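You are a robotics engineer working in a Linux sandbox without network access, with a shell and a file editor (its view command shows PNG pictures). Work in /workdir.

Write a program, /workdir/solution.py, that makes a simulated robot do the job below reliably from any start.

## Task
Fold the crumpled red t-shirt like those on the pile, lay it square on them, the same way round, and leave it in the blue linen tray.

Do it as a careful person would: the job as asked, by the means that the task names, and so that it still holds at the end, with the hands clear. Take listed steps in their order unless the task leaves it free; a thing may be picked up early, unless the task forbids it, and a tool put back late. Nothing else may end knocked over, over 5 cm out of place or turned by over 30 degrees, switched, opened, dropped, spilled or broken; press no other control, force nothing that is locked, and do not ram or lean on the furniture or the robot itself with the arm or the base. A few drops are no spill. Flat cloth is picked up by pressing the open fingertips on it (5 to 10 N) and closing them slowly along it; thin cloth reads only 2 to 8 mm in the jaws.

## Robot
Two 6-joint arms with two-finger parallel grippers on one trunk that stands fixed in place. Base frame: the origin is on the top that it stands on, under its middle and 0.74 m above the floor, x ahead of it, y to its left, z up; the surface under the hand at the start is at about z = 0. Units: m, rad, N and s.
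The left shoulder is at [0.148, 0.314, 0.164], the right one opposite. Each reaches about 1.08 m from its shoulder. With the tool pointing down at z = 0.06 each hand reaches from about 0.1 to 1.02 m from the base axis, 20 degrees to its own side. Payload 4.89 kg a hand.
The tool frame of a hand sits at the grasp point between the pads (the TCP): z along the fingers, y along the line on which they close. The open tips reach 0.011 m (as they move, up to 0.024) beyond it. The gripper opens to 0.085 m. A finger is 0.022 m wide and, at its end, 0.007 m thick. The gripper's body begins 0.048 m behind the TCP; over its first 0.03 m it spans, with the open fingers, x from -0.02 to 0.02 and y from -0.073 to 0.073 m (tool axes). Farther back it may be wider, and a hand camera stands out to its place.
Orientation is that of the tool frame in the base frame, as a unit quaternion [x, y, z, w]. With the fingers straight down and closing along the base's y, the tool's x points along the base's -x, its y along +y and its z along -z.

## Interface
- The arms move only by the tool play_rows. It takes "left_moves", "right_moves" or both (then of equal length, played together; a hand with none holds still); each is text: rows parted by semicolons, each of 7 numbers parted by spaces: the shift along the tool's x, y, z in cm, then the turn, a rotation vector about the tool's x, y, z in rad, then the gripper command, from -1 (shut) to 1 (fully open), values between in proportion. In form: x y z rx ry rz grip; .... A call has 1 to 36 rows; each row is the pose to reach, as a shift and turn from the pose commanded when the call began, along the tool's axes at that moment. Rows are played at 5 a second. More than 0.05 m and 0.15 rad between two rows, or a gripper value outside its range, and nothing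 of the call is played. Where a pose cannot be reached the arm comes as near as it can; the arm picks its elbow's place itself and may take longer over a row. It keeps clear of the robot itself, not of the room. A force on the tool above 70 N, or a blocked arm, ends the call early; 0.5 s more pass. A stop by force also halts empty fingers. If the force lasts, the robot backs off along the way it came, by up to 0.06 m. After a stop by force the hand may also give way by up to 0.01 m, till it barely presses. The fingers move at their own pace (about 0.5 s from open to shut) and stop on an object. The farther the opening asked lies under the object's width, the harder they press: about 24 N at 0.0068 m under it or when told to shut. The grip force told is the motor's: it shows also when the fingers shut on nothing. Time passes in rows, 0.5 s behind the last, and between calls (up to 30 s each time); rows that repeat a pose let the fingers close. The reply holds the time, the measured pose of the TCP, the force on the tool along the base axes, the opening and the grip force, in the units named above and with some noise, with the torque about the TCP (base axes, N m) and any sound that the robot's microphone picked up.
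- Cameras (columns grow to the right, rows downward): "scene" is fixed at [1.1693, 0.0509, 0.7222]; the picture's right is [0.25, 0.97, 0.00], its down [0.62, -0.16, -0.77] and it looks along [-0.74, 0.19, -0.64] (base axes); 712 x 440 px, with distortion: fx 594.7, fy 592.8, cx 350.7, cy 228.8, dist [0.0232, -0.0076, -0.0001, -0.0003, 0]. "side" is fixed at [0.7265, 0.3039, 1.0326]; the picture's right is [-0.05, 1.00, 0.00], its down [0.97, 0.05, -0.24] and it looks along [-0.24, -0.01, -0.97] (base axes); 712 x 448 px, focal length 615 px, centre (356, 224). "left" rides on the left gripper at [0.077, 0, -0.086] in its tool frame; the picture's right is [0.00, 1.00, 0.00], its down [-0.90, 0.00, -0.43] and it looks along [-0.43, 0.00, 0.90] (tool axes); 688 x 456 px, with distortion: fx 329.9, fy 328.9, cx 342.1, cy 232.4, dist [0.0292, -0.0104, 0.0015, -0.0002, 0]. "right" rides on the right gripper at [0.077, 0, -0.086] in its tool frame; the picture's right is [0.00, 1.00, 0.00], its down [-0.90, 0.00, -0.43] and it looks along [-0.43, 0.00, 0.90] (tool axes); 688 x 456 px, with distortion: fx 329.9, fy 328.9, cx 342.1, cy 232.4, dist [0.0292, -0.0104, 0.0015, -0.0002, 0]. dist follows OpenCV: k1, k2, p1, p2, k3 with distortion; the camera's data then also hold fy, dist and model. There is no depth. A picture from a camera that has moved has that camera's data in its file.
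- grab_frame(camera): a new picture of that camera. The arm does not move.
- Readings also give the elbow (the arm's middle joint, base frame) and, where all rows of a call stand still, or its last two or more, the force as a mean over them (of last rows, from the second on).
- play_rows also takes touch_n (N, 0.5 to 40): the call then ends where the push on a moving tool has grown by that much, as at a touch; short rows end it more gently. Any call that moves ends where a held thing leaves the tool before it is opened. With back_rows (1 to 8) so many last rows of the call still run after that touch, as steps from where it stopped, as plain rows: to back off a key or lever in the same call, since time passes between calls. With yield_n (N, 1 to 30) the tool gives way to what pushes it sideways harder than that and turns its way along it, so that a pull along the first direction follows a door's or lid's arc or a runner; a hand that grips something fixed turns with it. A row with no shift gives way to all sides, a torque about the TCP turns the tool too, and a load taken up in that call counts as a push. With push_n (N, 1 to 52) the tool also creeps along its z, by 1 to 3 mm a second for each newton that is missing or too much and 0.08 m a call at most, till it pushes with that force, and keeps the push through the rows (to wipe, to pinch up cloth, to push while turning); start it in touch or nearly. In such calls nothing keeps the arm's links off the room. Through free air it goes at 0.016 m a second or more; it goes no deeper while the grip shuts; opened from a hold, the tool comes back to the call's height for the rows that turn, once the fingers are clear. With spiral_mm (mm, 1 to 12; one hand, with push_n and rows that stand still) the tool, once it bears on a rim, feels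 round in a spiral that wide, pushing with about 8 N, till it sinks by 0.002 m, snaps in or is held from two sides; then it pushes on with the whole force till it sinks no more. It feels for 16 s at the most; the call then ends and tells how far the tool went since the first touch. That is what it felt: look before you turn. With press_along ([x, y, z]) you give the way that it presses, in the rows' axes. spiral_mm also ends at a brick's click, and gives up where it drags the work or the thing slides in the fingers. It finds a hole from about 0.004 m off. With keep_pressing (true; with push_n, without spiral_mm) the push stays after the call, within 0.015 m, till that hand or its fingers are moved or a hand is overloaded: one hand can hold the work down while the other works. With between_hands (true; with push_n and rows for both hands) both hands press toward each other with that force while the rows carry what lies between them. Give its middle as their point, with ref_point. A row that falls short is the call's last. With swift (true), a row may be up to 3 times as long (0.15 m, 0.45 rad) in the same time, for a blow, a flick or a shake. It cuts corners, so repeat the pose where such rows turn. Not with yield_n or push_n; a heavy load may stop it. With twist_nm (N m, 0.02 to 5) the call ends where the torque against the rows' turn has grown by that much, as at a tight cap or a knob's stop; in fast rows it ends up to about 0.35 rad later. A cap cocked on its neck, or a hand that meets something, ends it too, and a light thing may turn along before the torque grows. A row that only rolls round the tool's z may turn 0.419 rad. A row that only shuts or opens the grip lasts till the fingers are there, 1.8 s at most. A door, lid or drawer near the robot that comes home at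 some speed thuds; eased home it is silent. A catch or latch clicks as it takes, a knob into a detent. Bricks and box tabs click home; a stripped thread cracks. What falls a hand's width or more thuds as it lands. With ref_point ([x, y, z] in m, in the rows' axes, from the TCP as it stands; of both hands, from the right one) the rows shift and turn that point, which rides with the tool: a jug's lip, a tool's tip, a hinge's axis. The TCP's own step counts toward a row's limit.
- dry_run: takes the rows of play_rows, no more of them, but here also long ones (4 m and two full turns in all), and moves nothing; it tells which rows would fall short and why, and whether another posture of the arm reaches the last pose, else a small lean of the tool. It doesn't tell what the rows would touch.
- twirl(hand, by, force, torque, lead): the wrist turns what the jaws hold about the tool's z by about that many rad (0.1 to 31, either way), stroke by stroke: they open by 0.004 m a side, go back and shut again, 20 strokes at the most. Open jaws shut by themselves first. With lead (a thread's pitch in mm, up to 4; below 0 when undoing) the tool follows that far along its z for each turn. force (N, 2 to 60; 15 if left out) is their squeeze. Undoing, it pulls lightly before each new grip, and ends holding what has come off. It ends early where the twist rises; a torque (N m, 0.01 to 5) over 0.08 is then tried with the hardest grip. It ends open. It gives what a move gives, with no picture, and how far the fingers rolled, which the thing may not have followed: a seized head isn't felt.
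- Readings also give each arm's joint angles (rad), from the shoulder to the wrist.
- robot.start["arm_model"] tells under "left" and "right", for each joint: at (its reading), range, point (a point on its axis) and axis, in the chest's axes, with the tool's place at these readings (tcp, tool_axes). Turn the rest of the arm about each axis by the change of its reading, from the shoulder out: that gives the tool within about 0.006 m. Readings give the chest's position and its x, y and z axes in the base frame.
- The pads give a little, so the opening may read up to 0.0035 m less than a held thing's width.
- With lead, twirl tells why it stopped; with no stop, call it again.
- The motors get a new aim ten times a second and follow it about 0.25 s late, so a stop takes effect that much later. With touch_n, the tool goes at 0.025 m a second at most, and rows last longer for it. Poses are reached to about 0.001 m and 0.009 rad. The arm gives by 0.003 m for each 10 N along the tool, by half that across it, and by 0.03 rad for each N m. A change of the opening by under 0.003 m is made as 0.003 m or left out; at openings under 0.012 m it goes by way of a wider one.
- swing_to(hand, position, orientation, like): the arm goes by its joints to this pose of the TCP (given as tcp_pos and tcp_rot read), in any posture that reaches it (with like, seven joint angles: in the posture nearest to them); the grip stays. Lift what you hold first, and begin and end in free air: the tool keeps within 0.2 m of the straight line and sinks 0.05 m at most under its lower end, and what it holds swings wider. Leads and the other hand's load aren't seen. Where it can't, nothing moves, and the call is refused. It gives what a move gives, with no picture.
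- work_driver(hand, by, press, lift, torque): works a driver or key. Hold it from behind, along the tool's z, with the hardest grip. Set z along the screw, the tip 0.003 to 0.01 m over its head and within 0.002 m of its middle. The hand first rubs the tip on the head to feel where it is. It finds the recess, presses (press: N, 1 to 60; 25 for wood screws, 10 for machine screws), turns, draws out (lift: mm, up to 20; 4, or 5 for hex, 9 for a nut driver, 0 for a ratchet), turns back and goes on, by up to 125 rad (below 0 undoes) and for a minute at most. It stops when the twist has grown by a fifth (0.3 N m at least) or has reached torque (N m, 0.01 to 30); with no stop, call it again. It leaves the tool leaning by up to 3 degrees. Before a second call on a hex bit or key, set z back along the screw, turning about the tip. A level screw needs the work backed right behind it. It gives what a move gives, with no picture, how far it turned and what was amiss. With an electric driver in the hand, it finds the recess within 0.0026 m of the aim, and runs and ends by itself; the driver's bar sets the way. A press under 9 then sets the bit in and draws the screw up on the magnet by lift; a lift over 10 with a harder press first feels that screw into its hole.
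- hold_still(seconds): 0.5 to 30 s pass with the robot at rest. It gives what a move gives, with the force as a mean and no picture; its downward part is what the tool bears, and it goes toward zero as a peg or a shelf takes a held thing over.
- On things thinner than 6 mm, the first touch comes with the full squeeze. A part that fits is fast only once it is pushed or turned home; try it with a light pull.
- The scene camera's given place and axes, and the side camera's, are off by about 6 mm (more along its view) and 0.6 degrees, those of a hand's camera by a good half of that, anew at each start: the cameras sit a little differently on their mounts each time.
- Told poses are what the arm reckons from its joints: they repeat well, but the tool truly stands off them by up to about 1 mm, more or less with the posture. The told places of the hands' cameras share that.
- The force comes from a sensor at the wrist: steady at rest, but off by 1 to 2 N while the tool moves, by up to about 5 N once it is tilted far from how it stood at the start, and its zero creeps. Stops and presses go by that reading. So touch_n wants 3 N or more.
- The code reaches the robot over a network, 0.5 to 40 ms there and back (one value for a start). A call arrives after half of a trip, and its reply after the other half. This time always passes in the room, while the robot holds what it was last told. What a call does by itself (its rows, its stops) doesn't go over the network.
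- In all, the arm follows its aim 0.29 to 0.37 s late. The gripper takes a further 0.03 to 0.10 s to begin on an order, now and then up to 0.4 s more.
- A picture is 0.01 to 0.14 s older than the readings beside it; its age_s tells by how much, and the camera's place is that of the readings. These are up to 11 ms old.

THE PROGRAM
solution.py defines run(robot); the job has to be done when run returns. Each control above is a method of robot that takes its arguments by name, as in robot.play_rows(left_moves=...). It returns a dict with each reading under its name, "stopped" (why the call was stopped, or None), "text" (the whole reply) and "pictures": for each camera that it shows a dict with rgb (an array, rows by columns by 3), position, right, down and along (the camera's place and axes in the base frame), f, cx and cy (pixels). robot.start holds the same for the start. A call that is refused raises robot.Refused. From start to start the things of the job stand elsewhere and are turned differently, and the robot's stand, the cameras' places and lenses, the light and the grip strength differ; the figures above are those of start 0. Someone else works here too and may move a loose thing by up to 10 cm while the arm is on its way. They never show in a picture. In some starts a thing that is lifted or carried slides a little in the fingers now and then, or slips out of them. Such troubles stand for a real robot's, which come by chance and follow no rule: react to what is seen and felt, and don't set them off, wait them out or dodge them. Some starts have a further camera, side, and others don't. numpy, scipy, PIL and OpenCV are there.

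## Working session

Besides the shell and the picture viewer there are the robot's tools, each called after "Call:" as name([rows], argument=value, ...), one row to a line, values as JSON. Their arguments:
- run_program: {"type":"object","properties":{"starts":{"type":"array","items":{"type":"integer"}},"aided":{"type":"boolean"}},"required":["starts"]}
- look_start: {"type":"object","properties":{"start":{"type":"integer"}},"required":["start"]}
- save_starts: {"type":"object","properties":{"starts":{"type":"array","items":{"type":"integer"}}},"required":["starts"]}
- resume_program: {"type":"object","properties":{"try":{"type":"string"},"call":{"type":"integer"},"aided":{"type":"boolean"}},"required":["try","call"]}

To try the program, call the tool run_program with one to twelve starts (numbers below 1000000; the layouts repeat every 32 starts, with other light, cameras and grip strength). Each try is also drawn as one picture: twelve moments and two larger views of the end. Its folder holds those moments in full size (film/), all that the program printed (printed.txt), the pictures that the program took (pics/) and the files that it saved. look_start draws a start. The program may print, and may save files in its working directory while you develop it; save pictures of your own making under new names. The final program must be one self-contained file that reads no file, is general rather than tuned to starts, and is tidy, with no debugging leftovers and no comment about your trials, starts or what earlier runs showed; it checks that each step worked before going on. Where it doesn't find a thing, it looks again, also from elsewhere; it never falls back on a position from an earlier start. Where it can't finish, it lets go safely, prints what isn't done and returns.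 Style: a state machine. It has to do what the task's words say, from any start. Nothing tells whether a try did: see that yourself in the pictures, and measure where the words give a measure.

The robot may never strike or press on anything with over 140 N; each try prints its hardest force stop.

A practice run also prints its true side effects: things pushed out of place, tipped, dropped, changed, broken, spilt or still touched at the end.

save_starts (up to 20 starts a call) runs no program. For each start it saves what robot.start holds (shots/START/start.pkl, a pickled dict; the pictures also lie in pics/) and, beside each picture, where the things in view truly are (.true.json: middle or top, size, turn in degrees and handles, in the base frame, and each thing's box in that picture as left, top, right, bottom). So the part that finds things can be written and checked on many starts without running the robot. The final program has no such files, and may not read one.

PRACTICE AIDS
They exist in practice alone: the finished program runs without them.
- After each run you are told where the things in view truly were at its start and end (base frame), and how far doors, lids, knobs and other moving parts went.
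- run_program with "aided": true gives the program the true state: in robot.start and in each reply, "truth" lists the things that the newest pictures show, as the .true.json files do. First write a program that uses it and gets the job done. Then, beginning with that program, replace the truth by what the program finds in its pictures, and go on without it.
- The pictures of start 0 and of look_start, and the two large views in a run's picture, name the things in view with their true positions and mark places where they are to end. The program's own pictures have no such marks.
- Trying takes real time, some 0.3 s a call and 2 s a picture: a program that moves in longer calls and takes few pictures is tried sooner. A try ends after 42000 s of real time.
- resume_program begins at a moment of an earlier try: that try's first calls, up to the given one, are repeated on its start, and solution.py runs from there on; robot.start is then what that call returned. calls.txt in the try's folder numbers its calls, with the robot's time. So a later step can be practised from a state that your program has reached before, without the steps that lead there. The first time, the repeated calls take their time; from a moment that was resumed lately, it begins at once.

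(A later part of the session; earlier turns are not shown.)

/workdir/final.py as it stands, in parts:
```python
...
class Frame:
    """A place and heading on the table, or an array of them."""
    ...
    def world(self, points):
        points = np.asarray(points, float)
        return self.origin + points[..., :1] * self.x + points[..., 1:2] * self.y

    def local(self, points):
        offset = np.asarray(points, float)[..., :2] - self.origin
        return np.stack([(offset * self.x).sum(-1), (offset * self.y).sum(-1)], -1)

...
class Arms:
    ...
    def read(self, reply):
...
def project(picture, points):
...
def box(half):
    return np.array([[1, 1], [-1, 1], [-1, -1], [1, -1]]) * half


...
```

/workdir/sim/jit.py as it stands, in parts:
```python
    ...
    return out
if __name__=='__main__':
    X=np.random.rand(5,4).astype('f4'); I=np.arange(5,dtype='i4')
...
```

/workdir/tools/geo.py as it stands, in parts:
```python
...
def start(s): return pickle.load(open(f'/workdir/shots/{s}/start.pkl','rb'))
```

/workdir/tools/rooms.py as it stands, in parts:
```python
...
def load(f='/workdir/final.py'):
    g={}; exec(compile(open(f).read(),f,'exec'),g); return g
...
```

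View /workdir/view/a.jpg

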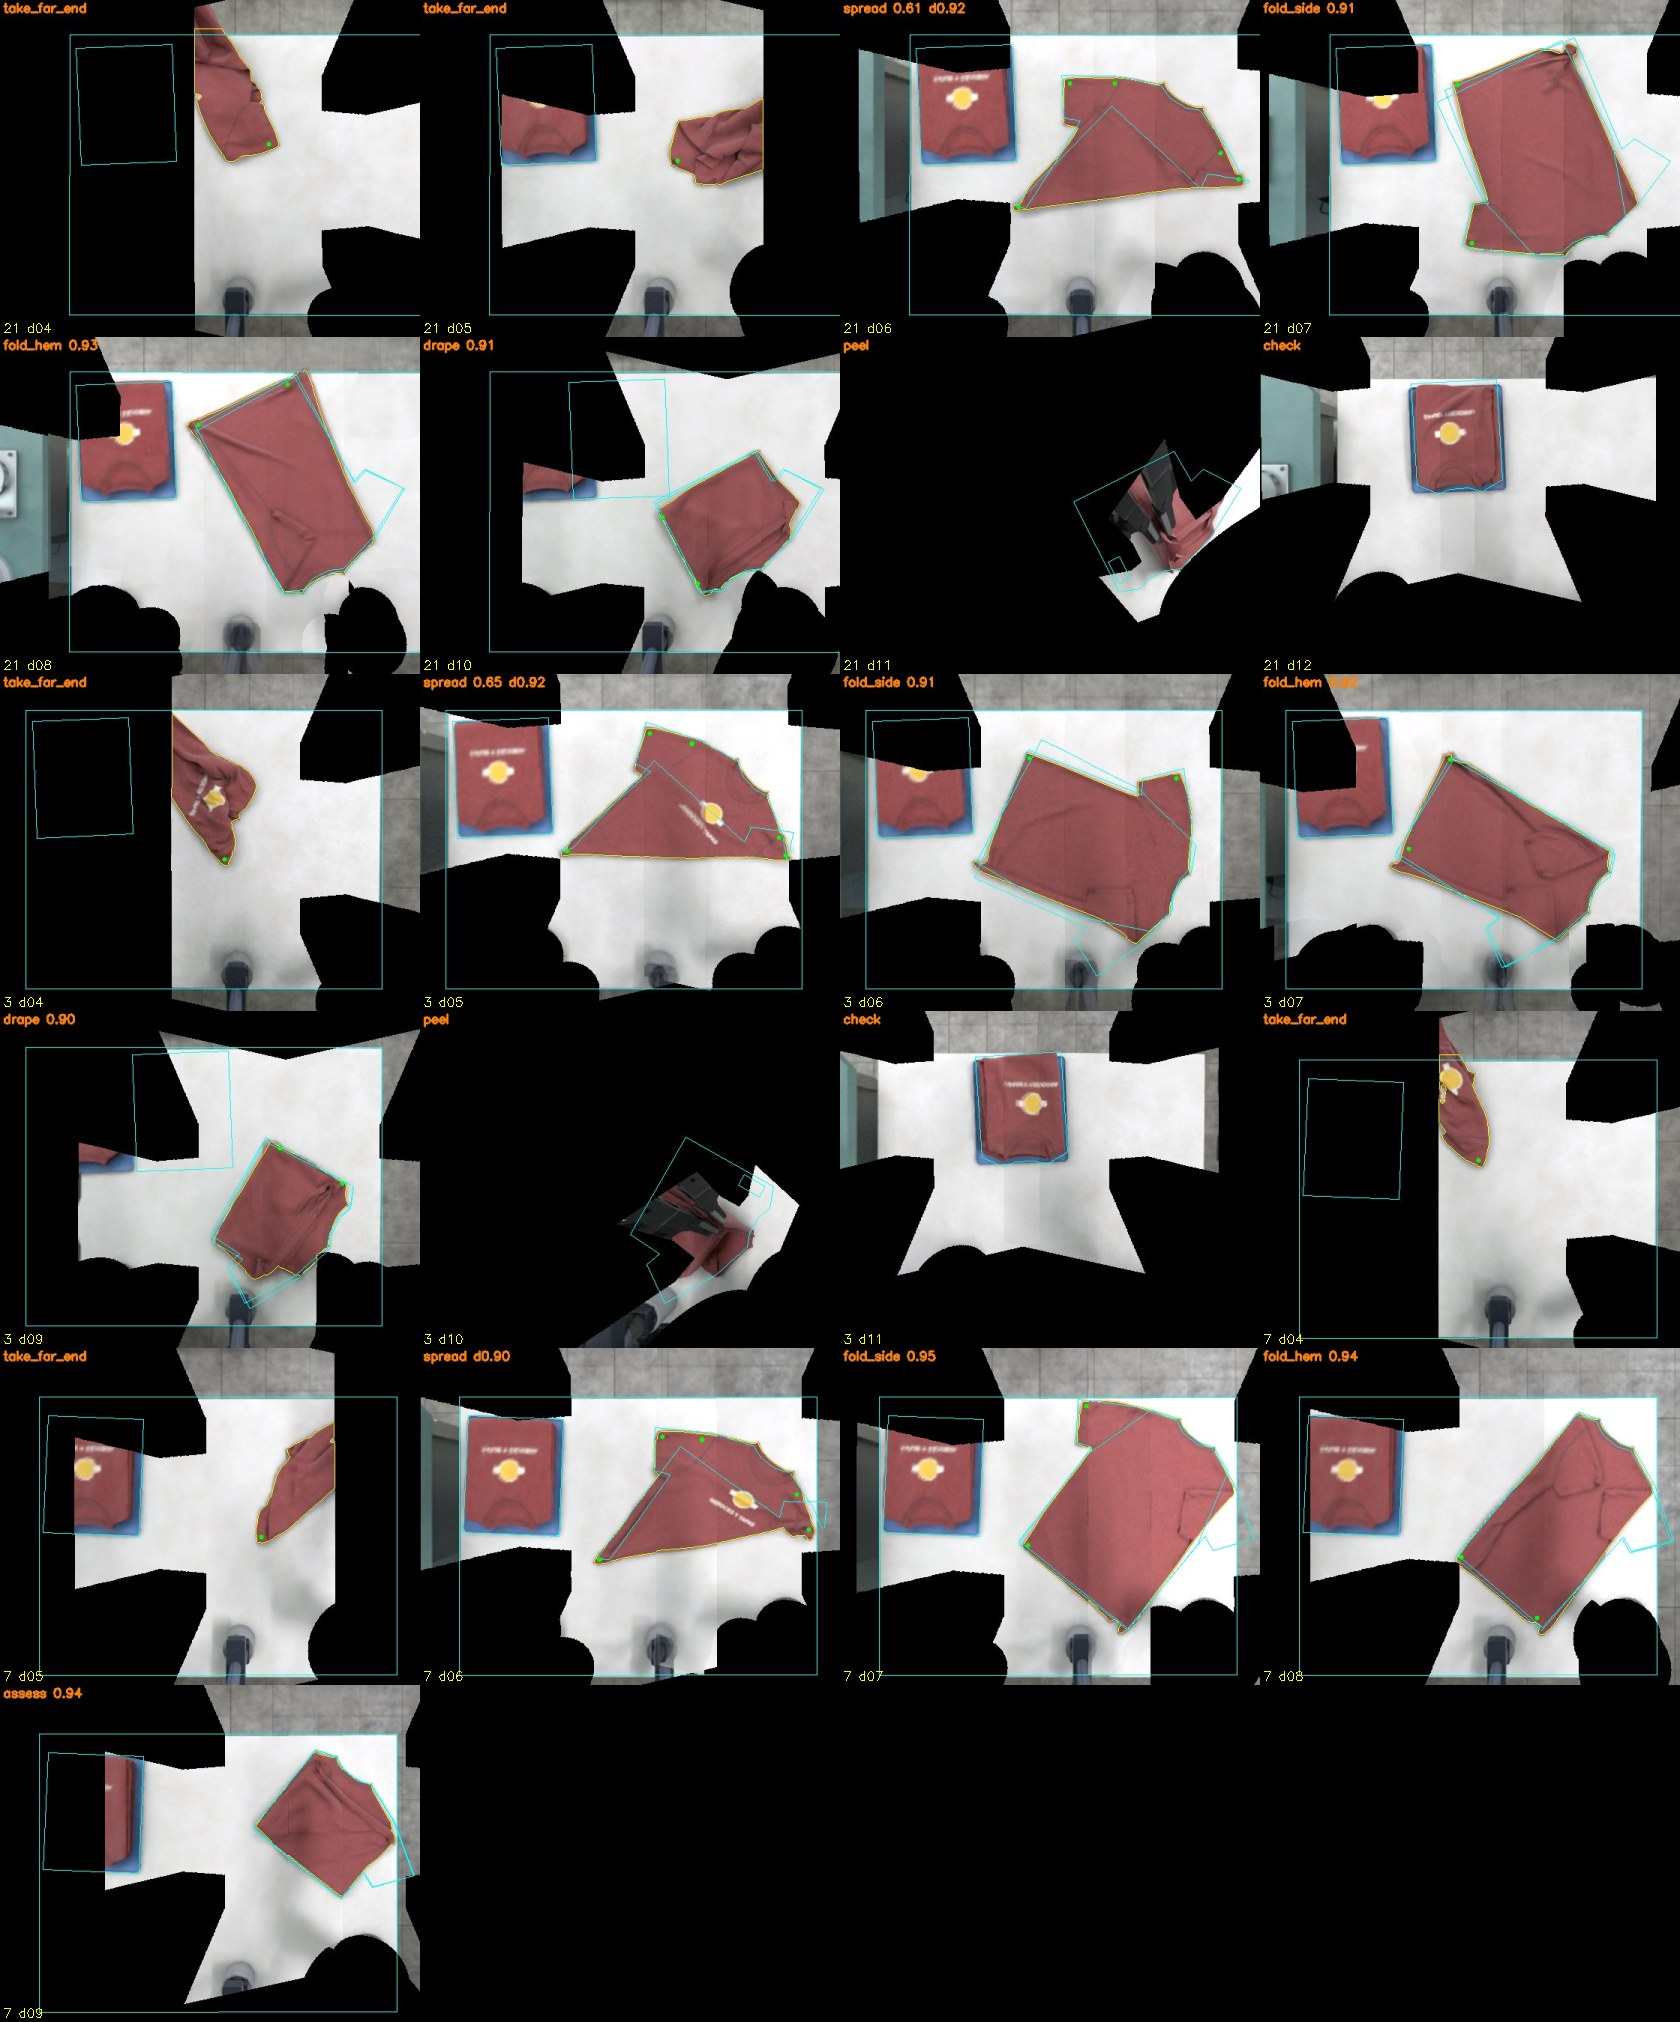

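View /workdir/view/o.jpg

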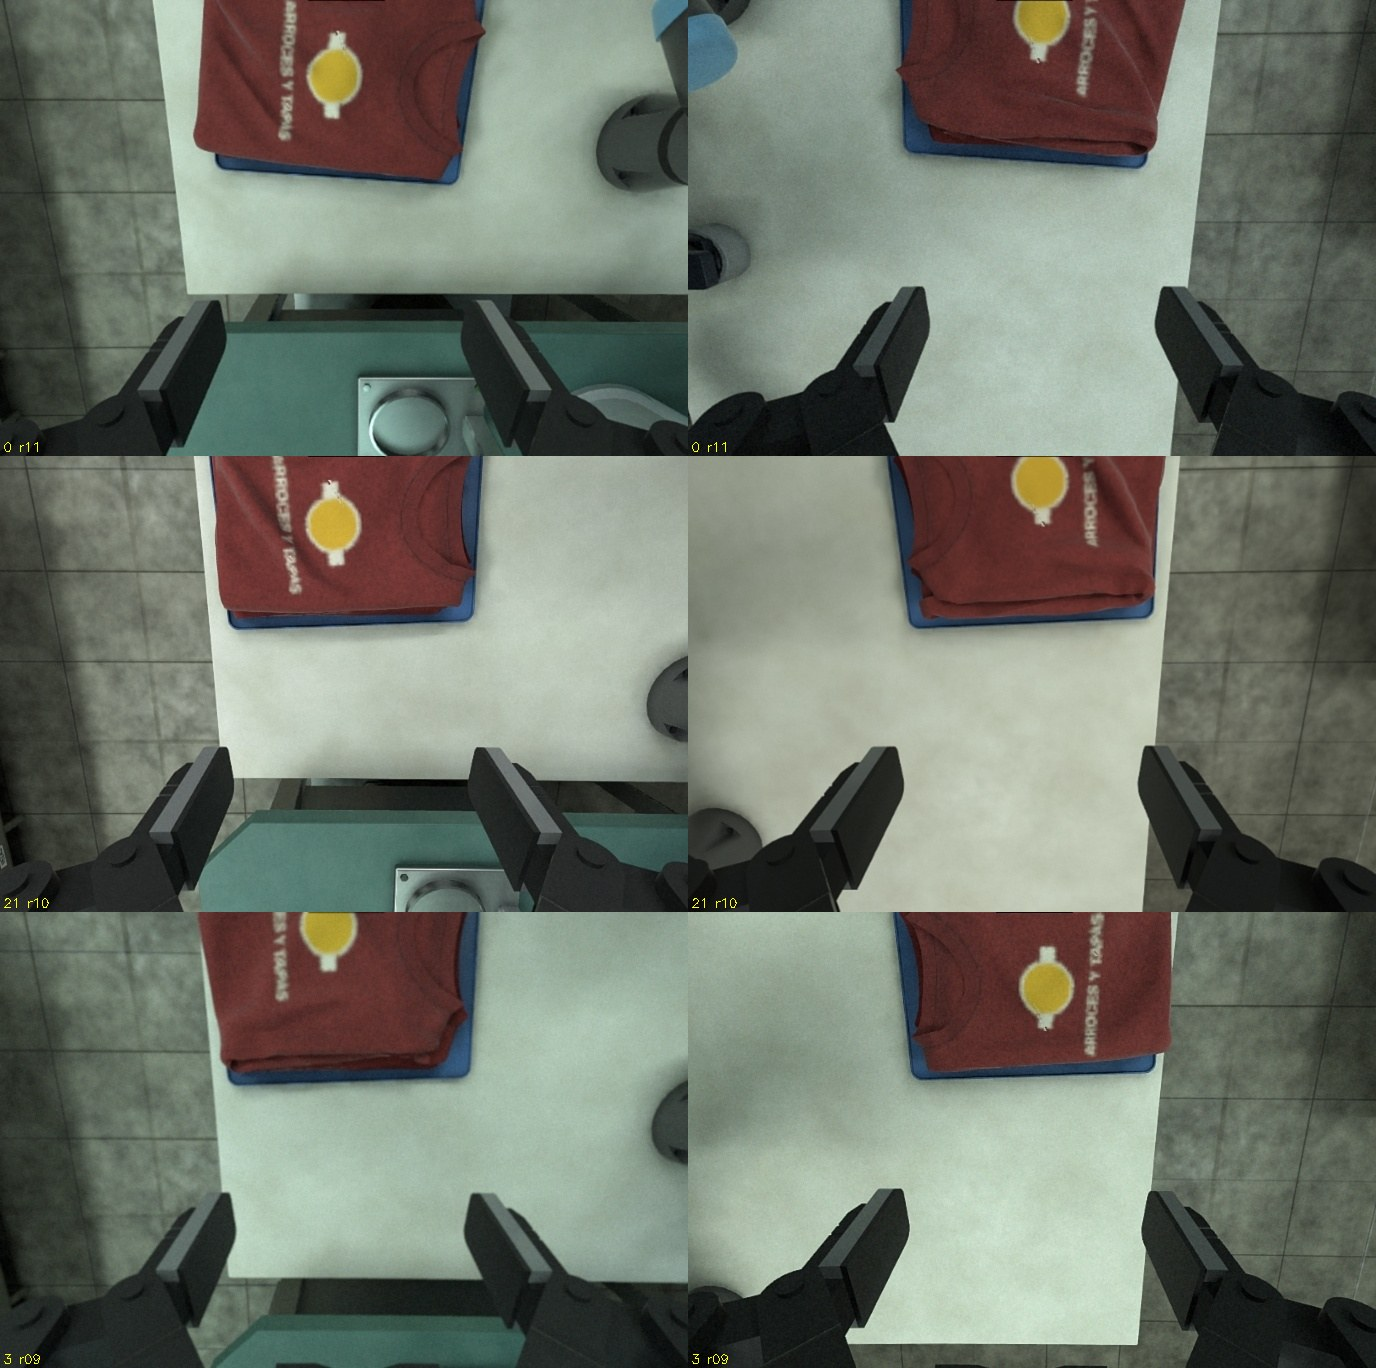

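```bash
cd /workdir; for s in 0 21 3; do echo == $s; sed -n '/STATE fold_side/,$p' runs/012_start$s/log.txt | cut -c1-420 | grep -v "tray (" | sed 's/^ *[0-9]*s //' ; done | head -150
```

```text
== 0
t=141.0 #72 STATE fold_side
t=144.6 #73   play  | [0.603, 0.251, 0.025] F[-0.1, 0.3, 1.5] g0.042 | [0.139, 0.142, 0.031] F[1.0, -0.1, 0.7] g0.0427
t=156.7 #74   play  | [0.604, 0.251, 0.026] F[-0.1, 0.2, 3.7] g0.0032 | [0.139, 0.142, 0.03] F[1.0, -0.4, 1.0] g0.0059
t=160.1 #76   play  | [0.635, 0.195, 0.033] F[-0.3, 0.3, 1.2] g0.0032 | [0.293, -0.15, 0.034] F[-0.3, 0.0, 0.8] g0.0035
t=161.7 #78   play  | [0.635, 0.195, 0.144] F[0.1, -0.1, -0.3] g0.0423 | [0.293, -0.15, 0.143] F[-0.8, -0.2, -0.2] g0.0427
t=161.7 #78 STATE fold_hem
t=164.3 #79   play  | [0.339, 0.006, 0.581] F[-0.1, 0.1, 0.2] g0.0851 | [0.34, -0.448, 0.58] F[0.2, 0.5, 0.3] g0.0847
t=164.3 #80     truth open 0.72 neck [0.131, -0.221, 0.002] own [[0.659, 0.185, 0.007], [0.814, -0.106, 0.005], [0.306, -0.301, 0.002], [0.296, -0.139, 0.01]] top 0.035
t=164.3 #81   cloth area 0.241 hidden 0.0017 up False letters False at [0.434, -0.103]
t=166.2 #82   play  | [0.391, 0.275, 0.579] F[0.1, -0.6, 0.3] g0.0851 | [0.392, -0.178, 0.579] F[0.2, 0.2, 0.7] g0.0847
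t=166.2 #84   cloth area 0.241 hidden 0.0000 up False letters False at [0.442, -0.093]
t=166.2 #84   match (0.695,0.098,-150.8) iou 0.961
t=166.2 #84   edge from [0.06, 0.0] way (0, -1): 0.146
t=166.2 #84   edge from [0.18, 0.0] way (0, -1): 0.145
t=166.2 #84   edge from [0.3, 0.0] way (0, -1): 0.144
t=166.2 #84   edge from [0.42, 0.0] way (0, -1): 0.143
t=166.2 #84   edge from [0.54, 0.0] way (0, -1): 0.147
t=166.2 #84   edge from [0.55, 0.08] way (1, 0): 0.098
t=166.2 #84   edge from [0.55, 0.06] way (1, 0): 0.095
t=166.2 #84   edge from [0.55, -0.06] way (1, 0): 0.101
t=166.2 #84   edge from [0.55, -0.08] way (1, 0): 0.099
t=166.2 #84   squared (0.693,0.099,-150.8) bulge 0.002
t=166.2 #84   edge from [0.07, 0.0] way (0, 1): 0.235
t=166.2 #84   edge from [0.12, -0.123] way (-1, 0): 0.141
t=166.2 #84   edge from [0.12, 0.2] way (-1, 0): 0.110
t=170.6 #85   play  | [0.635, 0.21, 0.026] F[-0.4, 0.7, 4.5] g0.0427 | [0.765, -0.086, 0.027] F[0.0, -0.4, 0.8] g0.0423
t=178.1 #86   play  | [0.635, 0.211, 0.028] F[-0.3, -0.9, 5.4] g0.0038 | [0.765, -0.086, 0.027] F[0.1, -0.4, 2.9] g0.0059
t=181.9 #88   play  | [0.148, -0.072, 0.042] F[0.3, 0.3, 1.3] g0.0035 | [0.336, -0.333, 0.04] F[0.5, 0.2, 0.9] g0.0056
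t=183.6 #90   play  | [0.146, -0.07, 0.15] F[0.2, -0.4, 0.3] g0.0427 | [0.337, -0.334, 0.148] F[0.2, 0.0, -0.6] g0.0423
t=183.6 #90 STATE measure
t=186.3 #91   play  | [0.3, -0.052, 0.45] F[-0.4, -0.8, -0.2] g0.0851 | [0.302, -0.422, 0.45] F[0.3, 0.2, 0.4] g0.0851
t=186.3 #92     truth open 0.4 neck [0.133, -0.217, 0.002] own [[0.134, -0.112, 0.029], [0.338, -0.341, 0.041], [0.308, -0.297, 0.001], [0.302, -0.138, 0.014]] top 0.049
t=186.3 #93   cloth area 0.137 hidden 0.0003 up False letters False at [0.319, -0.169]
t=186.3 #93   match (0.698,0.095,-150.3) iou 0.925
t=186.3 #93   edge from [0.36, 0.0] way (0, -1): 0.147
t=186.3 #93   edge from [0.42, 0.0] way (0, -1): 0.151
t=186.3 #93   edge from [0.48, 0.0] way (0, -1): 0.156
t=186.3 #93   edge from [0.54, 0.0] way (0, -1): 0.159
t=186.3 #93   edge from [0.55, 0.08] way (1, 0): 0.106
t=186.3 #93   edge from [0.55, 0.06] way (1, 0): 0.098
t=186.3 #93   edge from [0.55, -0.06] way (1, 0): 0.111
t=186.3 #93   edge from [0.55, -0.08] way (1, 0): 0.103
t=186.3 #93   squared (0.697,0.074,-154.0) bulge 0.001
t=186.3 #93   edge from [0.45, -0.1] way (-1, 0): 0.168
t=186.3 #93   edge from [0.45, 0.1] way (-1, 0): 0.182
t=186.3 #93   edge from [0.566, 0.0] way (0, -1): 0.135
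t=186.3 #93   edge from [0.318, 0.0] way (0, -1): 0.145
t=186.3 #93 STATE fetch_tray
t=190.3 #94   play  | [0.547, 0.464, 0.53] F[-0.2, -0.8, 0.3] g0.0851 | [0.405, -0.422, 0.444] F[0.7, -0.1, 0.2] g0.0851
t=193.8 #96   play  | [0.576, 0.642, 0.072] F[0.8, -0.3, 0.8] g0.0592 | [0.406, -0.421, 0.444] F[0.8, 0.0, 0.1] g0.0851
t=196.5 #97   play touch_n | [0.577, 0.653, 0.023] F[0.4, 0.3, 1.2] g0.0592 | [0.405, -0.422, 0.444] F[0.8, -0.2, 0.3] g0.0851
t=200.1 #98   play  | [0.564, 0.45, 0.211] F[0.6, 0.4, 0.4] g0.0592 | [0.406, -0.421, 0.444] F[1.0, 0.1, 0.1] g0.0851
t=201.7 #99   play  | [0.534, 0.285, 0.529] F[-0.1, -0.4, 0.1] g0.0851 | [0.406, -0.421, 0.445] F[1.0, -0.1, 0.0] g0.0851
t=201.7 #100   pile (0.536,0.309,356.9)
t=201.7 #100 STATE drape
t=205.1 #101   play  | [0.349, 0.066, 0.036] F[-0.5, -1.6, 0.5] g0.0598 | [0.134, -0.045, 0.034] F[-0.4, -0.3, 0.9] g0.0595
t=208.9 #102   play  | [0.364, 0.046, 0.03] F[0.1, -1.6, 8.4] g0.0084 | [0.147, -0.066, 0.028] F[-0.4, -1.2, 8.7] g0.0046
t=210.9 #104   play  | [0.405, -0.045, 0.185] F[-1.2, -1.3, -0.6] g0.0073 | [0.187, -0.163, 0.186] F[-0.2, -0.1, -1.7] g0.0046
t=210.9 #106     truth open 0.28 neck [0.137, -0.23, 0.027] own [[0.186, -0.217, 0.153], [0.327, -0.346, 0.038], [0.307, -0.297, 0.001], [0.303, -0.15, 0.031]] top 0.189
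t=210.9 #106   left_behind False scoop 0.033 0.45 0.027 truth [0.137, -0.23, 0.027]
t=215.9 #107   play  | [0.673, 0.227, 0.575] F[-3.2, -1.6, 0.7] g0.0066 | [0.416, 0.223, 0.571] F[0.9, 1.3, 1.1] g0.0038
t=220.9 #109   play  | [0.682, 0.176, 0.081] F[-2.1, 1.7, 1.5] g0.0066 | [0.423, 0.192, 0.081] F[2.5, 1.3, 1.9] g0.0038
t=222.9 #111   play  | [0.678, 0.159, 0.192] F[0.3, 0.3, 0.2] g0.0241 | [0.418, 0.172, 0.191] F[-0.2, 0.6, 0.9] g0.0241
t=222.9 #111 STATE check
t=225.2 #112   play  | [0.536, 0.497, 0.448] F[-0.6, -0.4, 0.8] g0.0851 | [0.536, 0.103, 0.45] F[0.1, 0.2, 0.7] g0.0847
t=225.2 #113     truth open 0.29 neck [0.372, 0.347, 0.045] own [[0.412, 0.226, 0.045], [0.473, 0.301, 0.047], [0.513, 0.264, 0.044], [0.54, 0.342, 0.057]] top 0.083
t=225.2 #113     TRUTH [{'name': 'red staff t-shirt', 'centre': [0.566, 0.312, 0.055], 'corners': [[0.37, 0.214, 0.062], [0.697, 0.166, 0.072], [0.743, 0.419, 0.054], [0.39, 0.47, 0.045]], 'top_z': 0.083, 'own_corners': [[0.412, 0.226, 0.045], [0.473, 0.301, 0.047], [0.513, 0.264, 0.044], [0.54, 0.342, 0.057]], 'lies_open': 0.29, 'neck': [0.372, 0.347, 0.045]}]
t=225.2 #114 STATE finish
t=227.6 #115   play  | [0.531, 0.287, 0.529] F[-0.1, -0.3, 0.1] g0.0851 | [0.398, -0.419, 0.447] F[-0.1, -0.2, 0.2] g0.0847
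t=230.1 #117   play  | [0.522, 0.121, 0.07] F[0.0, 0.2, 0.6] g0.0598 | [0.399, -0.419, 0.446] F[-0.2, -0.3, 0.5] g0.0847
t=232.8 #118   play touch_n | [0.522, 0.126, 0.021] F[0.4, 0.2, 1.1] g0.0598 | [0.398, -0.419, 0.447] F[-0.2, -0.5, 0.6] g0.0847
t=236.4 #119   play  | [0.531, 0.262, 0.21] F[0.2, 0.4, 0.6] g0.0605 | [0.398, -0.419, 0.447] F[-0.2, -0.3, 0.2] g0.0847
t=238.1 #120   play  | [0.552, 0.463, 0.528] F[0.1, -0.5, 0.6] g0.0847 | [0.4, -0.419, 0.446] F[-0.1, 0.1, 0.4] g0.0847
t=238.1 #121     truth open 0.29 neck [0.384, 0.509, 0.045] own [[0.422, 0.388, 0.045], [0.485, 0.462, 0.047], [0.525, 0.425, 0.044], [0.552, 0.502, 0.057]] top 0.082
t=240.4 #122   play  | [0.4, 0.42, 0.446] F[0.3, -0.2, 0.7] g0.0847 | [0.4, -0.42, 0.445] F[0.3, 0.2, 0.1] g0.0847
t=240.4 #122 END
== 21
t=117.2 #60 STATE fold_side
t=121.5 #61   play  | [0.69, 0.139, 0.026] F[-0.3, 0.3, 0.3] g0.0432 | [0.168, 0.093, 0.028] F[1.1, 0.1, 2.1] g0.0428
t=128.8 #62   play  | [0.69, 0.139, 0.027] F[0.0, -0.4, 2.4] g0.006 | [0.169, 0.093, 0.029] F[0.4, -1.2, 3.8] g0.0036
t=131.2 #64   play  | [0.679, 0.16, 0.034] F[-0.2, 0.0, 1.3] g0.0036 | [0.328, -0.227, 0.033] F[0.0, 0.9, 4.9] g0.0036
t=132.7 #66   play  | [0.679, 0.159, 0.144] F[-0.2, 0.3, -0.1] g0.0428 | [0.328, -0.227, 0.141] F[0.2, -0.3, 0.4] g0.0424
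t=132.7 #66 STATE fold_hem
t=135.2 #67   play  | [0.361, -0.025, 0.577] F[-0.8, 0.5, 0.3] g0.0852 | [0.366, -0.474, 0.58] F[0.6, -0.3, -0.7] g0.0852
t=135.2 #68     truth open 0.73 neck [0.169, -0.269, 0.002] own [[0.684, 0.176, 0.005], [0.865, -0.213, 0.002], [0.336, -0.316, 0.001], [0.309, -0.237, 0.02]] top 0.03
t=135.2 #69   cloth area 0.246 hidden 0.0013 up False letters False at [0.488, -0.162]
t=137.6 #70   play  | [0.418, 0.245, 0.578] F[-0.7, -0.5, 0.7] g0.0852 | [0.42, -0.209, 0.579] F[1.1, -0.4, 0.2] g0.0852
t=137.6 #72   cloth area 0.246 hidden 0.0000 up False letters False at [0.49, -0.16]
t=137.6 #72   match (0.742,0.020,-152.5) iou 0.931
t=137.6 #72   edge from [0.06, 0.0] way (0, -1): 0.155
t=137.6 #72   edge from [0.18, 0.0] way (0, -1): 0.145
t=137.6 #72   edge from [0.3, 0.0] way (0, -1): 0.141
t=137.6 #72   edge from [0.42, 0.0] way (0, -1): 0.140
t=137.6 #72   edge from [0.54, 0.0] way (0, -1): 0.144
t=137.6 #72   edge from [0.55, 0.08] way (1, 0): 0.107
t=137.6 #72   edge from [0.55, 0.06] way (1, 0): 0.113
t=137.6 #72   edge from [0.55, -0.06] way (1, 0): 0.096
t=137.6 #72   edge from [0.55, -0.08] way (1, 0): 0.103
t=137.6 #72   squared (0.727,0.022,-151.2) bulge 0.005
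t=137.6 #72   edge from [0.07, 0.0] way (0, 1): 0.269
t=137.6 #72   edge from [0.12, -0.123] way (-1, 0): 0.155
t=137.6 #72   edge from [0.12, 0.2] way (-1, 0): 0.129
t=142.9 #73   play  | [0.681, 0.138, 0.026] F[-0.3, 0.1, 3.1] g0.0432 | [0.815, -0.159, 0.027] F[0.6, -0.9, 0.7] g0.0428
t=145.8 #74   play  | [0.681, 0.138, 0.027] F[-0.4, 0.8, 5.1] g0.0044 | [0.815, -0.159, 0.027] F[1.0, -0.1, 3.0] g0.0036
t=149.5 #76   play  | [0.174, -0.146, 0.038] F[1.1, 0.8, 2.8] g0.0044 | [0.352, -0.416, 0.039] F[1.3, 0.3, 1.6] g0.0036
t=150.9 #78   play  | [0.173, -0.145, 0.148] F[0.4, 0.5, 0.2] g0.0424 | [0.351, -0.416, 0.148] F[0.2, -0.2, 0.9] g0.0428
t=150.9 #78 STATE measure
t=153.6 #79   play  | [0.324, -0.066, 0.45] F[-1.0, 0.2, -0.1] g0.0852 | [0.324, -0.436, 0.45] F[-0.3, -0.4, 0.5] g0.0852
t=153.6 #80     truth open 0.39 neck [0.181, -0.26, 0.002] own [[0.121, -0.149, 0.027], [0.421, -0.414, 0.009], [0.345, -0.306, 0.001], [0.323, -0.231, 0.016]] top 0.047
t=153.6 #81   cloth area 0.132 hidden 0.0002 up False letters False at [0.355, -0.238]
t=153.6 #81   match (0.740,0.016,-152.8) iou 0.906
t=153.6 #81   edge from [0.36, 0.0] way (0, -1): 0.150
t=153.6 #81   edge from [0.42, 0.0] way (0, -1): 0.149
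t=153.6 #81   edge from [0.48, 0.0] way (0, -1): 0.151
t=153.6 #81   edge from [0.54, 0.0] way (0, -1): 0.150
t=153.6 #81   edge from [0.55, 0.08] way (1, 0): 0.091
t=153.6 #81   edge from [0.55, 0.06] way (1, 0): 0.092
t=153.6 #81   edge from [0.55, -0.06] way (1, 0): 0.084
t=153.6 #81   edge from [0.55, -0.08] way (1, 0): 0.088
t=153.6 #81   squared (0.745,0.024,-153.0) bulge 0.001
t=153.6 #81   edge from [0.45, -0.1] way (-1, 0): 0.138
t=153.6 #81   edge from [0.45, 0.1] way (-1, 0): 0.152
t=153.6 #81   edge from [0.601, 0.0] way (0, -1): 0.141
t=153.6 #81   edge from [0.348, 0.0] way (0, -1): 0.144
t=153.6 #81 STATE fetch_tray
t=157.4 #82   play  | [0.625, 0.355, 0.529] F[-0.7, -0.1, 0.3] g0.0852 | [0.406, -0.421, 0.445] F[0.1, -0.1, 1.1] g0.0852
t=160.6 #84   play  | [0.637, 0.54, 0.072] F[0.3, 0.6, 0.0] g0.06 | [0.406, -0.421, 0.445] F[0.1, -0.5, 1.4] g0.0852
t=164.0 #85   play touch_n | [0.637, 0.549, 0.024] F[0.2, 0.7, -0.5] g0.06 | [0.406, -0.42, 0.445] F[-0.1, -0.7, 1.2] g0.0852
t=168.1 #86   play  | [0.648, 0.284, 0.211] F[0.0, 0.6, -0.7] g0.06 | [0.406, -0.421, 0.445] F[0.7, -0.1, 1.1] g0.0852
t=170.1 #87   play  | [0.634, 0.116, 0.528] F[-0.2, 0.2, 0.3] g0.0852 | [0.407, -0.42, 0.446] F[0.7, -0.5, 1.3] g0.0852
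t=170.1 #88   pile (0.639,0.142,3.3)
t=170.1 #88 STATE drape
t=173.3 #89   play  | [0.368, -0.002, 0.033] F[-0.6, -0.2, 1.5] g0.0604 | [0.149, -0.116, 0.034] F[-0.7, 0.3, 3.8] g0.0604
t=176.2 #90   play  | [0.379, -0.024, 0.028] F[-0.3, -0.3, 12.0] g0.0084 | [0.163, -0.136, 0.028] F[-1.7, 3.0, 12.3] g0.0072
t=177.9 #92   play  | [0.427, -0.116, 0.185] F[-2.0, -0.4, 0.5] g0.0072 | [0.205, -0.232, 0.186] F[1.7, 1.2, 0.5] g0.0068
t=177.9 #94     truth open 0.28 neck [0.187, -0.282, 0.037] own [[0.169, -0.261, 0.176], [0.421, -0.414, 0.009], [0.345, -0.306, 0.001], [0.326, -0.235, 0.015]] top 0.19
t=177.9 #94   left_behind False scoop 0.033 0.45 0.027 truth [0.187, -0.282, 0.037]
t=182.5 #95   play  | [0.765, 0.08, 0.567] F[-4.4, -1.8, 1.5] g0.0068 | [0.51, 0.049, 0.57] F[2.8, 0.4, -1.0] g0.006
t=187.3 #97   play  | [0.778, 0.026, 0.081] F[-1.3, 1.3, 1.9] g0.0064 | [0.513, 0.01, 0.081] F[0.9, 1.3, 1.0] g0.006
t=189.2 #99   play  | [0.776, 0.008, 0.19] F[-0.7, 0.3, -0.4] g0.0236 | [0.513, -0.009, 0.191] F[-0.3, -0.7, -0.4] g0.024
t=189.2 #99 STATE check
t=191.2 #100   play  | [0.637, 0.338, 0.447] F[-1.2, -0.1, 0.3] g0.0852 | [0.639, -0.054, 0.449] F[0.3, -0.8, -0.8] g0.0852
t=191.2 #101     truth open 0.28 neck [0.481, 0.15, 0.045] own [[0.486, 0.007, 0.047], [0.535, 0.108, 0.048], [0.627, 0.095, 0.044], [0.629, 0.211, 0.056]] top 0.082
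t=191.2 #101     TRUTH [{'name': 'red staff t-shirt', 'centre': [0.66, 0.146, 0.055], 'corners': [[0.475, 0.273, 0.052], [0.487, -0.006, 0.054], [0.81, 0.02, 0.066], [0.809, 0.277, 0.06]], 'top_z': 0.082, 'own_corners': [[0.486, 0.007, 0.047], [0.535, 0.108, 0.048], [0.627, 0.095, 0.044], [0.629, 0.211, 0.056]], 'lies_open': 0.28, 'neck': [0.481, 0.15, 0.045]}]
t=191.2 #102 STATE finish
t=193.3 #103   play  | [0.632, 0.116, 0.528] F[-0.6, 0.3, -0.2] g0.0852 | [0.4, -0.42, 0.444] F[0.1, 0.0, 1.3] g0.0852
t=195.6 #105   play  | [0.638, -0.054, 0.07] F[-0.1, 0.6, -0.1] g0.0596 | [0.4, -0.42, 0.444] F[0.8, -0.2, 1.1] g0.0852
t=198.1 #106   play touch_n | [0.638, -0.049, 0.022] F[0.0, 0.1, 0.2] g0.0596 | [0.4, -0.42, 0.444] F[1.0, 0.0, 0.8] g0.0852
t=202.3 #107   play  | [0.632, 0.154, 0.21] F[-0.1, 0.1, -0.3] g0.0596 | [0.4, -0.42, 0.444] F[0.2, 0.0, 0.9] g0.0852
```

```bash
cd /workdir; for s in 3; do echo == $s; sed -n '/STATE fold_hem/,/STATE finish/p' runs/012_start$s/log.txt | cut -c1-420 | grep -v "tray (" | sed 's/^ *[0-9]*s //' ; done; sed -n '/STATE measure/,/STATE recover/p' runs/012_start7/log.txt | cut -c1-220; python3 - <<E
import json
for t in json.load(open('shots/0/pics/000_scene.true.json')) if __import__('os').path.exists('shots/0/pics/000_scene.true.json') else []: print(t)
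E
ls shots/0 shots/0/pics; ls runs/012_start0/pics | tail -5
```

```text
== 3
t=106.2 #53 STATE fold_hem
t=108.8 #54   play  | [0.301, 0.103, 0.58] F[0.2, 0.6, 0.3] g0.0848 | [0.3, -0.353, 0.579] F[0.6, -0.4, -0.4] g0.0853
t=108.8 #55     truth open 0.71 neck [0.257, -0.323, 0.002] own [[0.343, 0.369, 0.017], [0.707, 0.168, 0.006], [0.305, -0.159, 0.021], [0.241, -0.182, 0.01]] top 0.035
t=108.8 #56   cloth area 0.239 hidden 0.0016 up False letters False at [0.384, -0.009]
t=111.5 #57   play  | [0.368, 0.322, 0.579] F[0.1, -0.1, 0.4] g0.0848 | [0.367, -0.132, 0.579] F[0.0, -0.3, -1.2] g0.0853
t=111.5 #59   cloth area 0.239 hidden 0.0000 up False letters False at [0.382, -0.01]
t=111.5 #59   match (0.569,0.235,-119.3) iou 0.924
t=111.5 #59   edge from [0.06, 0.0] way (0, 1): 0.156
t=111.5 #59   edge from [0.18, 0.0] way (0, 1): 0.147
t=111.5 #59   edge from [0.3, 0.0] way (0, 1): 0.140
t=111.5 #59   edge from [0.42, 0.0] way (0, 1): 0.139
t=111.5 #59   edge from [0.54, 0.0] way (0, 1): 0.135
t=111.5 #59   edge from [0.55, 0.08] way (1, 0): 0.092
t=111.5 #59   edge from [0.55, 0.06] way (1, 0): 0.090
t=111.5 #59   edge from [0.55, -0.06] way (1, 0): 0.107
t=111.5 #59   edge from [0.55, -0.08] way (1, 0): 0.106
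t=111.5 #59   squared (0.577,0.222,-121.7) bulge 0.003
t=111.5 #59   edge from [0.07, 0.0] way (0, -1): 0.275
t=111.5 #59   edge from [0.12, 0.123] way (-1, 0): 0.150
t=111.5 #59   edge from [0.12, -0.2] way (-1, 0): 0.110
t=115.5 #60   play  | [0.389, 0.302, 0.025] F[0.1, 0.4, 0.4] g0.0428 | [0.688, 0.164, 0.027] F[-0.3, -1.2, 6.8] g0.0424
t=122.7 #61   play  | [0.39, 0.302, 0.026] F[0.2, -0.6, 4.8] g0.0067 | [0.688, 0.165, 0.029] F[0.1, 0.1, 6.3] g0.0027
t=127.5 #63   play  | [0.125, -0.12, 0.038] F[-0.3, 0.5, 1.1] g0.0036 | [0.382, -0.318, 0.039] F[-0.7, 0.6, 3.3] g0.0023
t=129.2 #65   play  | [0.125, -0.12, 0.15] F[-0.5, 0.0, -0.8] g0.0428 | [0.383, -0.319, 0.149] F[-0.4, 0.3, 1.1] g0.0424
t=129.2 #65 STATE measure
t=131.8 #66   play  | [0.301, 0.02, 0.449] F[0.2, 0.3, 0.3] g0.0853 | [0.302, -0.35, 0.449] F[-0.3, -1.7, -0.4] g0.0853
t=131.8 #67     truth open 0.38 neck [0.267, -0.319, 0.002] own [[0.152, -0.069, 0.026], [0.397, -0.323, 0.028], [0.307, -0.153, 0.014], [0.247, -0.181, 0.005]] top 0.042
t=131.8 #68   cloth area 0.127 hidden 0.0005 up False letters False at [0.293, -0.142]
t=131.8 #68   match (0.543,0.242,-117.0) iou 0.902
t=131.8 #68   edge from [0.36, 0.0] way (0, 1): 0.154
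t=131.8 #68   edge from [0.42, 0.0] way (0, 1): 0.154
t=131.8 #68   edge from [0.48, 0.0] way (0, 1): 0.151
t=131.8 #68   edge from [0.54, 0.0] way (0, 1): 0.145
t=131.8 #68   edge from [0.55, 0.08] way (1, 0): 0.079
t=131.8 #68   edge from [0.55, 0.06] way (1, 0): 0.076
t=131.8 #68   edge from [0.55, -0.06] way (1, 0): 0.092
t=131.8 #68   edge from [0.55, -0.08] way (1, 0): 0.094
t=131.8 #68   squared (0.573,0.234,-119.7) bulge 0.002
t=131.8 #68   edge from [0.45, 0.1] way (-1, 0): 0.141
t=131.8 #68   edge from [0.45, -0.1] way (-1, 0): 0.147
t=131.8 #68   edge from [0.588, 0.0] way (0, 1): 0.140
t=131.8 #68   edge from [0.344, 0.0] way (0, 1): 0.140
t=131.8 #68 STATE fetch_tray
t=134.9 #69   play  | [0.628, 0.502, 0.528] F[-0.1, -0.3, -0.2] g0.0853 | [0.407, -0.42, 0.445] F[-0.3, 0.2, 0.4] g0.0853
t=137.4 #71   play  | [0.64, 0.684, 0.072] F[-1.2, -1.0, -2.1] g0.0592 | [0.407, -0.42, 0.445] F[0.1, 0.5, 0.9] g0.0853
t=140.1 #72   play touch_n | [0.64, 0.694, 0.03] F[-1.0, -0.6, -2.0] g0.0592 | [0.407, -0.42, 0.445] F[-0.2, 0.4, 0.8] g0.0853 STOP stopped in row 3 (left hand): the force on the tool changed by as much as was as
t=141.8 #73   play  | [0.642, 0.644, 0.14] F[-1.1, -0.9, -2.5] g0.0592 | [0.407, -0.42, 0.445] F[0.0, 0.4, 0.9] g0.0853
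t=143.5 #74   play  | [0.626, 0.502, 0.527] F[-0.6, 0.8, -0.3] g0.0853 | [0.406, -0.42, 0.445] F[0.2, -0.4, 0.7] g0.0853
t=145.9 #76   play  | [0.639, 0.689, 0.072] F[-1.3, -0.6, -2.2] g0.0592 | [0.406, -0.42, 0.445] F[-0.1, -0.4, 0.8] g0.0853
t=148.6 #77   play touch_n | [0.639, 0.702, 0.023] F[-1.4, -0.9, -1.5] g0.0592 | [0.406, -0.42, 0.445] F[-0.1, -0.5, 0.8] g0.0853
t=153.8 #78   play  | [0.653, 0.339, 0.212] F[-1.7, -0.9, -2.3] g0.0592 | [0.406, -0.42, 0.445] F[-0.2, -0.4, 0.8] g0.0853
t=155.3 #79   play  | [0.639, 0.172, 0.527] F[-0.6, 0.2, 0.0] g0.0848 | [0.407, -0.419, 0.444] F[0.2, -0.1, 0.7] g0.0853
t=155.3 #80   pile (0.643,0.192,363.6)
t=155.3 #80 STATE drape
t=158.5 #81   play  | [0.523, -0.139, 0.035] F[-1.1, 0.0, -0.5] g0.0601 | [0.408, -0.343, 0.034] F[-0.3, -0.3, 0.6] g0.0596
t=161.9 #82   play  | [0.502, -0.127, 0.03] F[-1.5, 1.0, 8.4] g0.0088 | [0.388, -0.328, 0.029] F[-0.5, 0.7, 13.3] g0.0076
t=163.6 #84   play  | [0.416, -0.072, 0.185] F[-0.9, -0.6, -1.7] g0.0071 | [0.296, -0.28, 0.184] F[0.8, 0.6, 0.8] g0.0061
t=163.6 #86     truth open 0.27 neck [0.251, -0.312, 0.039] own [[0.152, -0.07, 0.026], [0.298, -0.271, 0.177], [0.302, -0.149, 0.014], [0.247, -0.181, 0.005]] top 0.188
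t=163.6 #86   left_behind False scoop 0.033 0.45 0.027 truth [0.251, -0.312, 0.039]
t=168.7 #87   play  | [0.764, 0.289, 0.57] F[-3.7, -1.1, -0.9] g0.0063 | [0.514, 0.253, 0.567] F[3.5, -2.4, -2.5] g0.0061
t=173.8 #89   play  | [0.769, 0.323, 0.081] F[-2.7, -2.4, 4.9] g0.0067 | [0.511, 0.307, 0.077] F[1.5, -1.8, 2.7] g0.0053
t=176.0 #91   play  | [0.768, 0.342, 0.19] F[0.2, 0.0, -0.5] g0.0229 | [0.506, 0.321, 0.189] F[-1.3, -1.6, 1.2] g0.0231
t=176.0 #91 STATE check
t=178.3 #92   play  | [0.643, 0.388, 0.449] F[0.0, 0.0, 0.4] g0.0853 | [0.643, -0.004, 0.45] F[-0.4, 0.1, -0.7] g0.0848
t=178.3 #93     truth open 0.27 neck [0.494, 0.172, 0.045] own [[0.541, 0.232, 0.045], [0.536, 0.329, 0.065], [0.654, 0.144, 0.057], [0.597, 0.281, 0.052]] top 0.085
t=178.3 #93     TRUTH [{'name': 'red staff t-shirt', 'centre': [0.673, 0.193, 0.055], 'corners': [[0.524, 0.329, 0.069], [0.495, 0.047, 0.049], [0.84, 0.081, 0.062], [0.817, 0.332, 0.061]], 'top_z': 0.085, 'own_corners': [[0.541, 0.232, 0.045], [0.536, 0.329, 0.065], [0.654, 0.144, 0.057], [0.597, 0.281, 0.052]], 'lies_open': 0.27, 'neck': [0.494, 0.172, 0.045]}]
t=178.3 #94 STATE finish
 4019s t=154.3 #75 STATE measure
 4032s t=156.9 #76   play  | [0.52, -0.063, 0.449] F[0.6, -0.2, 0.4] g0.0852 | [0.52, -0.434, 0.449] F[-0.5, -0.3, -1.0] g0.0852
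 4033s t=156.9 #77     truth open 0.38 neck [0.675, -0.366, 0.002] own [[0.446, -0.492, 0.042], [0.694, -0.293, 0.008], [0.539, -0.325, 0.014], [0.502, -0.366, 0.009]] top 0.043
 4035s t=156.9 #78   cloth area 0.127 hidden 0.0000 up False letters False at [0.512, -0.297]
 4035s t=156.9 #78   match (0.181,0.025,-38.8) iou 0.944
 4035s t=156.9 #78   edge from [0.36, 0.0] way (0, 1): 0.145
 4035s t=156.9 #78   edge from [0.42, 0.0] way (0, 1): 0.145
 4035s t=156.9 #78   edge from [0.48, 0.0] way (0, 1): 0.145
 4035s t=156.9 #78   edge from [0.54, 0.0] way (0, 1): 0.145
 4035s t=156.9 #78   edge from [0.55, 0.08] way (1, 0): 0.094
 4035s t=156.9 #78   edge from [0.55, 0.06] way (1, 0): 0.091
 4035s t=156.9 #78   edge from [0.55, -0.06] way (1, 0): 0.095
 4035s t=156.9 #78   edge from [0.55, -0.08] way (1, 0): 0.098
 4035s t=156.9 #78   squared (0.180,0.028,-38.8) bulge 0.000
 4035s t=156.9 #78   edge from [0.45, 0.1] way (-1, 0): 0.152
 4035s t=156.9 #78   edge from [0.45, -0.1] way (-1, 0): 0.156
 4035s t=156.9 #78   edge from [0.575, 0.0] way (0, 1): 0.143
 4035s t=156.9 #78   edge from [0.332, 0.0] way (0, 1): 0.141
 4035s t=156.9 #78 STATE fetch_tray
 4038s t=156.9 #78 TROUBLE fetch_tray the arms cannot take the shirt to the pile
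 4038s t=156.9 #78 STATE recover
time_s
things
shots/0:
pics
start.pkl

shots/0/pics:
000_left.json
000_left.png
000_left.true.json
000_right.json
000_right.png
000_right.true.json
000_scene.json
000_scene.png
000_scene.true.json
000_side.json
000_side.png
000_side.true.json
129_right.png
131_left.json
131_left.png
137_left.json
137_left.png
```

```bash
cd /workdir; python3 - <<E
import json
for t in json.load(open('shots/0/pics/000_scene.true.json'))['things']: print(t)
E
cat > tools/pk.py <<'E'
# pk.py out-size run:pattern ... : top-down views of the pile in the pile's frame
import sys,glob,pickle,re,cv2,numpy as np
sys.path.insert(0,'/workdir'); import final as F
def top(files,pile,z,res=0.001,half=(0.25,0.21)):
    x,y=np.meshgrid(np.arange(half[0],-half[0],-res),np.arange(half[1],-half[1],-res),indexing='ij')
    P=pile.world(np.stack([x,y],-1)); out=[]
    for f in files:
        pic,clear=pickle.load(open(f[:-4]+'.pkl','rb')); im=cv2.imread(f)
        px,d=F.project(pic,np.dstack([P,np.full(x.shape,z)]).astype(np.float32))
        o=cv2.remap(im,px.astype(np.float32),None,cv2.INTER_CUBIC); o=(255*np.clip(o/255*1.5,0,1)**0.8).astype(np.uint8)
        to=lambda p:np.round(np.c_[(half[1]-p[:,1])/res,(half[0]-p[:,0])/res]).astype(np.int32)
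        cv2.polylines(o,[to(F.PILE_OUTLINE)],True,(0,255,255),1); cv2.polylines(o,[to(F.box(F.PILE_HALF+0.015))],True,(0,255,0),1); cv2.polylines(o,[to(F.box(F.PILE_HALF-0.025))],True,(255,255,0),1)
        cv2.line(o,tuple(map(int,to(np.array([[0.2,0]]))[0])),tuple(map(int,to(np.array([[-0.2,0]]))[0])),(255,255,255),1)
        cv2.putText(o,f.split('start')[-1],(4,16),0,0.55,(0,0,255),2); out.append(o)
    return out
if __name__=='__main__':
    out=[]
    for run in sys.argv[1:]:
        log=open(run+'/log.txt').read(); 
        for m in re.finditer(r'#(\d+) STATE check',log):
            n=int(m[1]); p=re.findall(r'pile \(([^)]*)\)',log[:m.start()])[-1].split(','); pile=F.Frame([float(p[0]),float(p[1])],np.radians(float(p[2])))
            fs=sorted(glob.glob(run+'/r*.jpg')); k=lambda f:int(f.split('/')[-1][1:4])
            before=[f for f in fs if k(f)<=n and 'peel' not in f][-1:]; after=[f for f in fs if k(f)>n][:3]
            out+=top(before,pile,0.043)+top(after,pile,0.062)
            t=re.search(r'TRUTH (.*)',log[m.start():])
            if t:
                t=eval(t[1])[0]; print(run,'corners',np.round(pile.local(t['corners']),3).tolist(),'neck',np.round(pile.local(t['neck']),3),'own',np.round(pile.local(t['own_corners']),3).tolist(),'top',t['top_z'])
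    out+=[out[0]*0]*(-len(out)%4)
    cv2.imwrite('/workdir/view/o.jpg',np.vstack([np.hstack(out[i:i+4]) for i in range(0,len(out),4)]),[1,88])
E
python3 tools/pk.py runs/012_start{0,21,3}
```

```text
{'name': 'blue linen tray inside', 'top': [0.546, 0.483, 0.004], 'size': [0.31, 0.38], 'yaw': 86.0}
{'name': 'red staff t-shirt', 'centre': [0.56, 0.015, 0.039], 'corners': [[0.418, -0.011, 0.003], [0.683, -0.093, 0.013], [0.682, 0.088, 0.005], [0.493, 0.124, 0.047]], 'top_z': 0.112, 'own_corners': [[0.689, -0.015, 0.002], [0.608, 0.001, 0.002], [0.565, 0.084, 0.001], [0.653, -0.097, 0.001]], 'lies_open': 0.14, 'neck': [0.439, 0.011, 0.002], 'box': [138, 259, 301, 435]}
{'name': 'burger press plunger', 'centre': [0.44, 0.82, 0.302], 'moves': 'slides', 'axis': [0.0, 0.0, -1.0], 'now': -0.0, 'shut_open': [0.0, 0.085], 'box': [658, 4, 722, 127]}
{'name': 'folded staff t-shirt', 'centre': [0.548, 0.479, 0.033], 'size': [0.286, 0.372, 0.02], 'yaw': 87.0, 'tilt': 0, 'foot_top_z': [0.024, 0.043], 'box': [407, 208, 647, 376]}
{'name': 'folded staff t-shirt', 'centre': [0.54, 0.488, 0.013], 'size': [0.286, 0.372, 0.02], 'yaw': 85.0, 'tilt': 0, 'foot_top_z': [0.0, 0.026], 'box': [411, 247, 644, 384]}
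{'name': 'blue linen tray', 'centre': [0.546, 0.483, 0.005], 'size': [0.32, 0.39, 0.009], 'yaw': 86.0, 'tilt': 0, 'foot_top_z': [0.0, 0.009], 'box': [390, 206, 661, 401]}
{'name': 'salad spinner lid', 'centre': [0.155, 0.855, 0.255], 'handles': [[0.285, 0.855, 0.256]], 'moves': 'turns', 'axis': [0.0, -1.0, 0.0], 'pivot': [0.024, 0.855, 0.255], 'now': -0.0, 'shut_open': [0.0, 105.0], 'box': [558, 8, 677, 64]}
{'name': 'salad spinner basket', 'centre': [0.15, 0.855, 0.169], 'moves': 'turns', 'axis': [0.0, 0.0, -1.0], 'pivot': [0.15, 0.855, 0.129], 'now': -0.0, 'shut_open': [0.0, 360.0], 'box': [557, 40, 649, 105]}
runs/012_start0 corners [[-0.161, -0.104], [0.168, -0.134], [0.201, 0.121], [-0.154, 0.153]] neck [-0.166  0.029] own [[-0.119, -0.09], [-0.062, -0.011], [-0.021, -0.046], [0.002, 0.033]] top 0.083
runs/012_start21 corners [[-0.156, 0.14], [-0.16, -0.139], [0.164, -0.132], [0.177, 0.125]] neck [-0.157  0.017] own [[-0.161, -0.126], [-0.106, -0.028], [-0.015, -0.046], [-0.006, 0.069]] top 0.082
runs/012_start3 corners [[-0.11, 0.144], [-0.157, -0.135], [0.19, -0.123], [0.182, 0.129]] neck [-0.15  -0.011] own [[-0.099, 0.046], [-0.098, 0.143], [0.008, -0.049], [-0.04, 0.092]] top 0.085
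```

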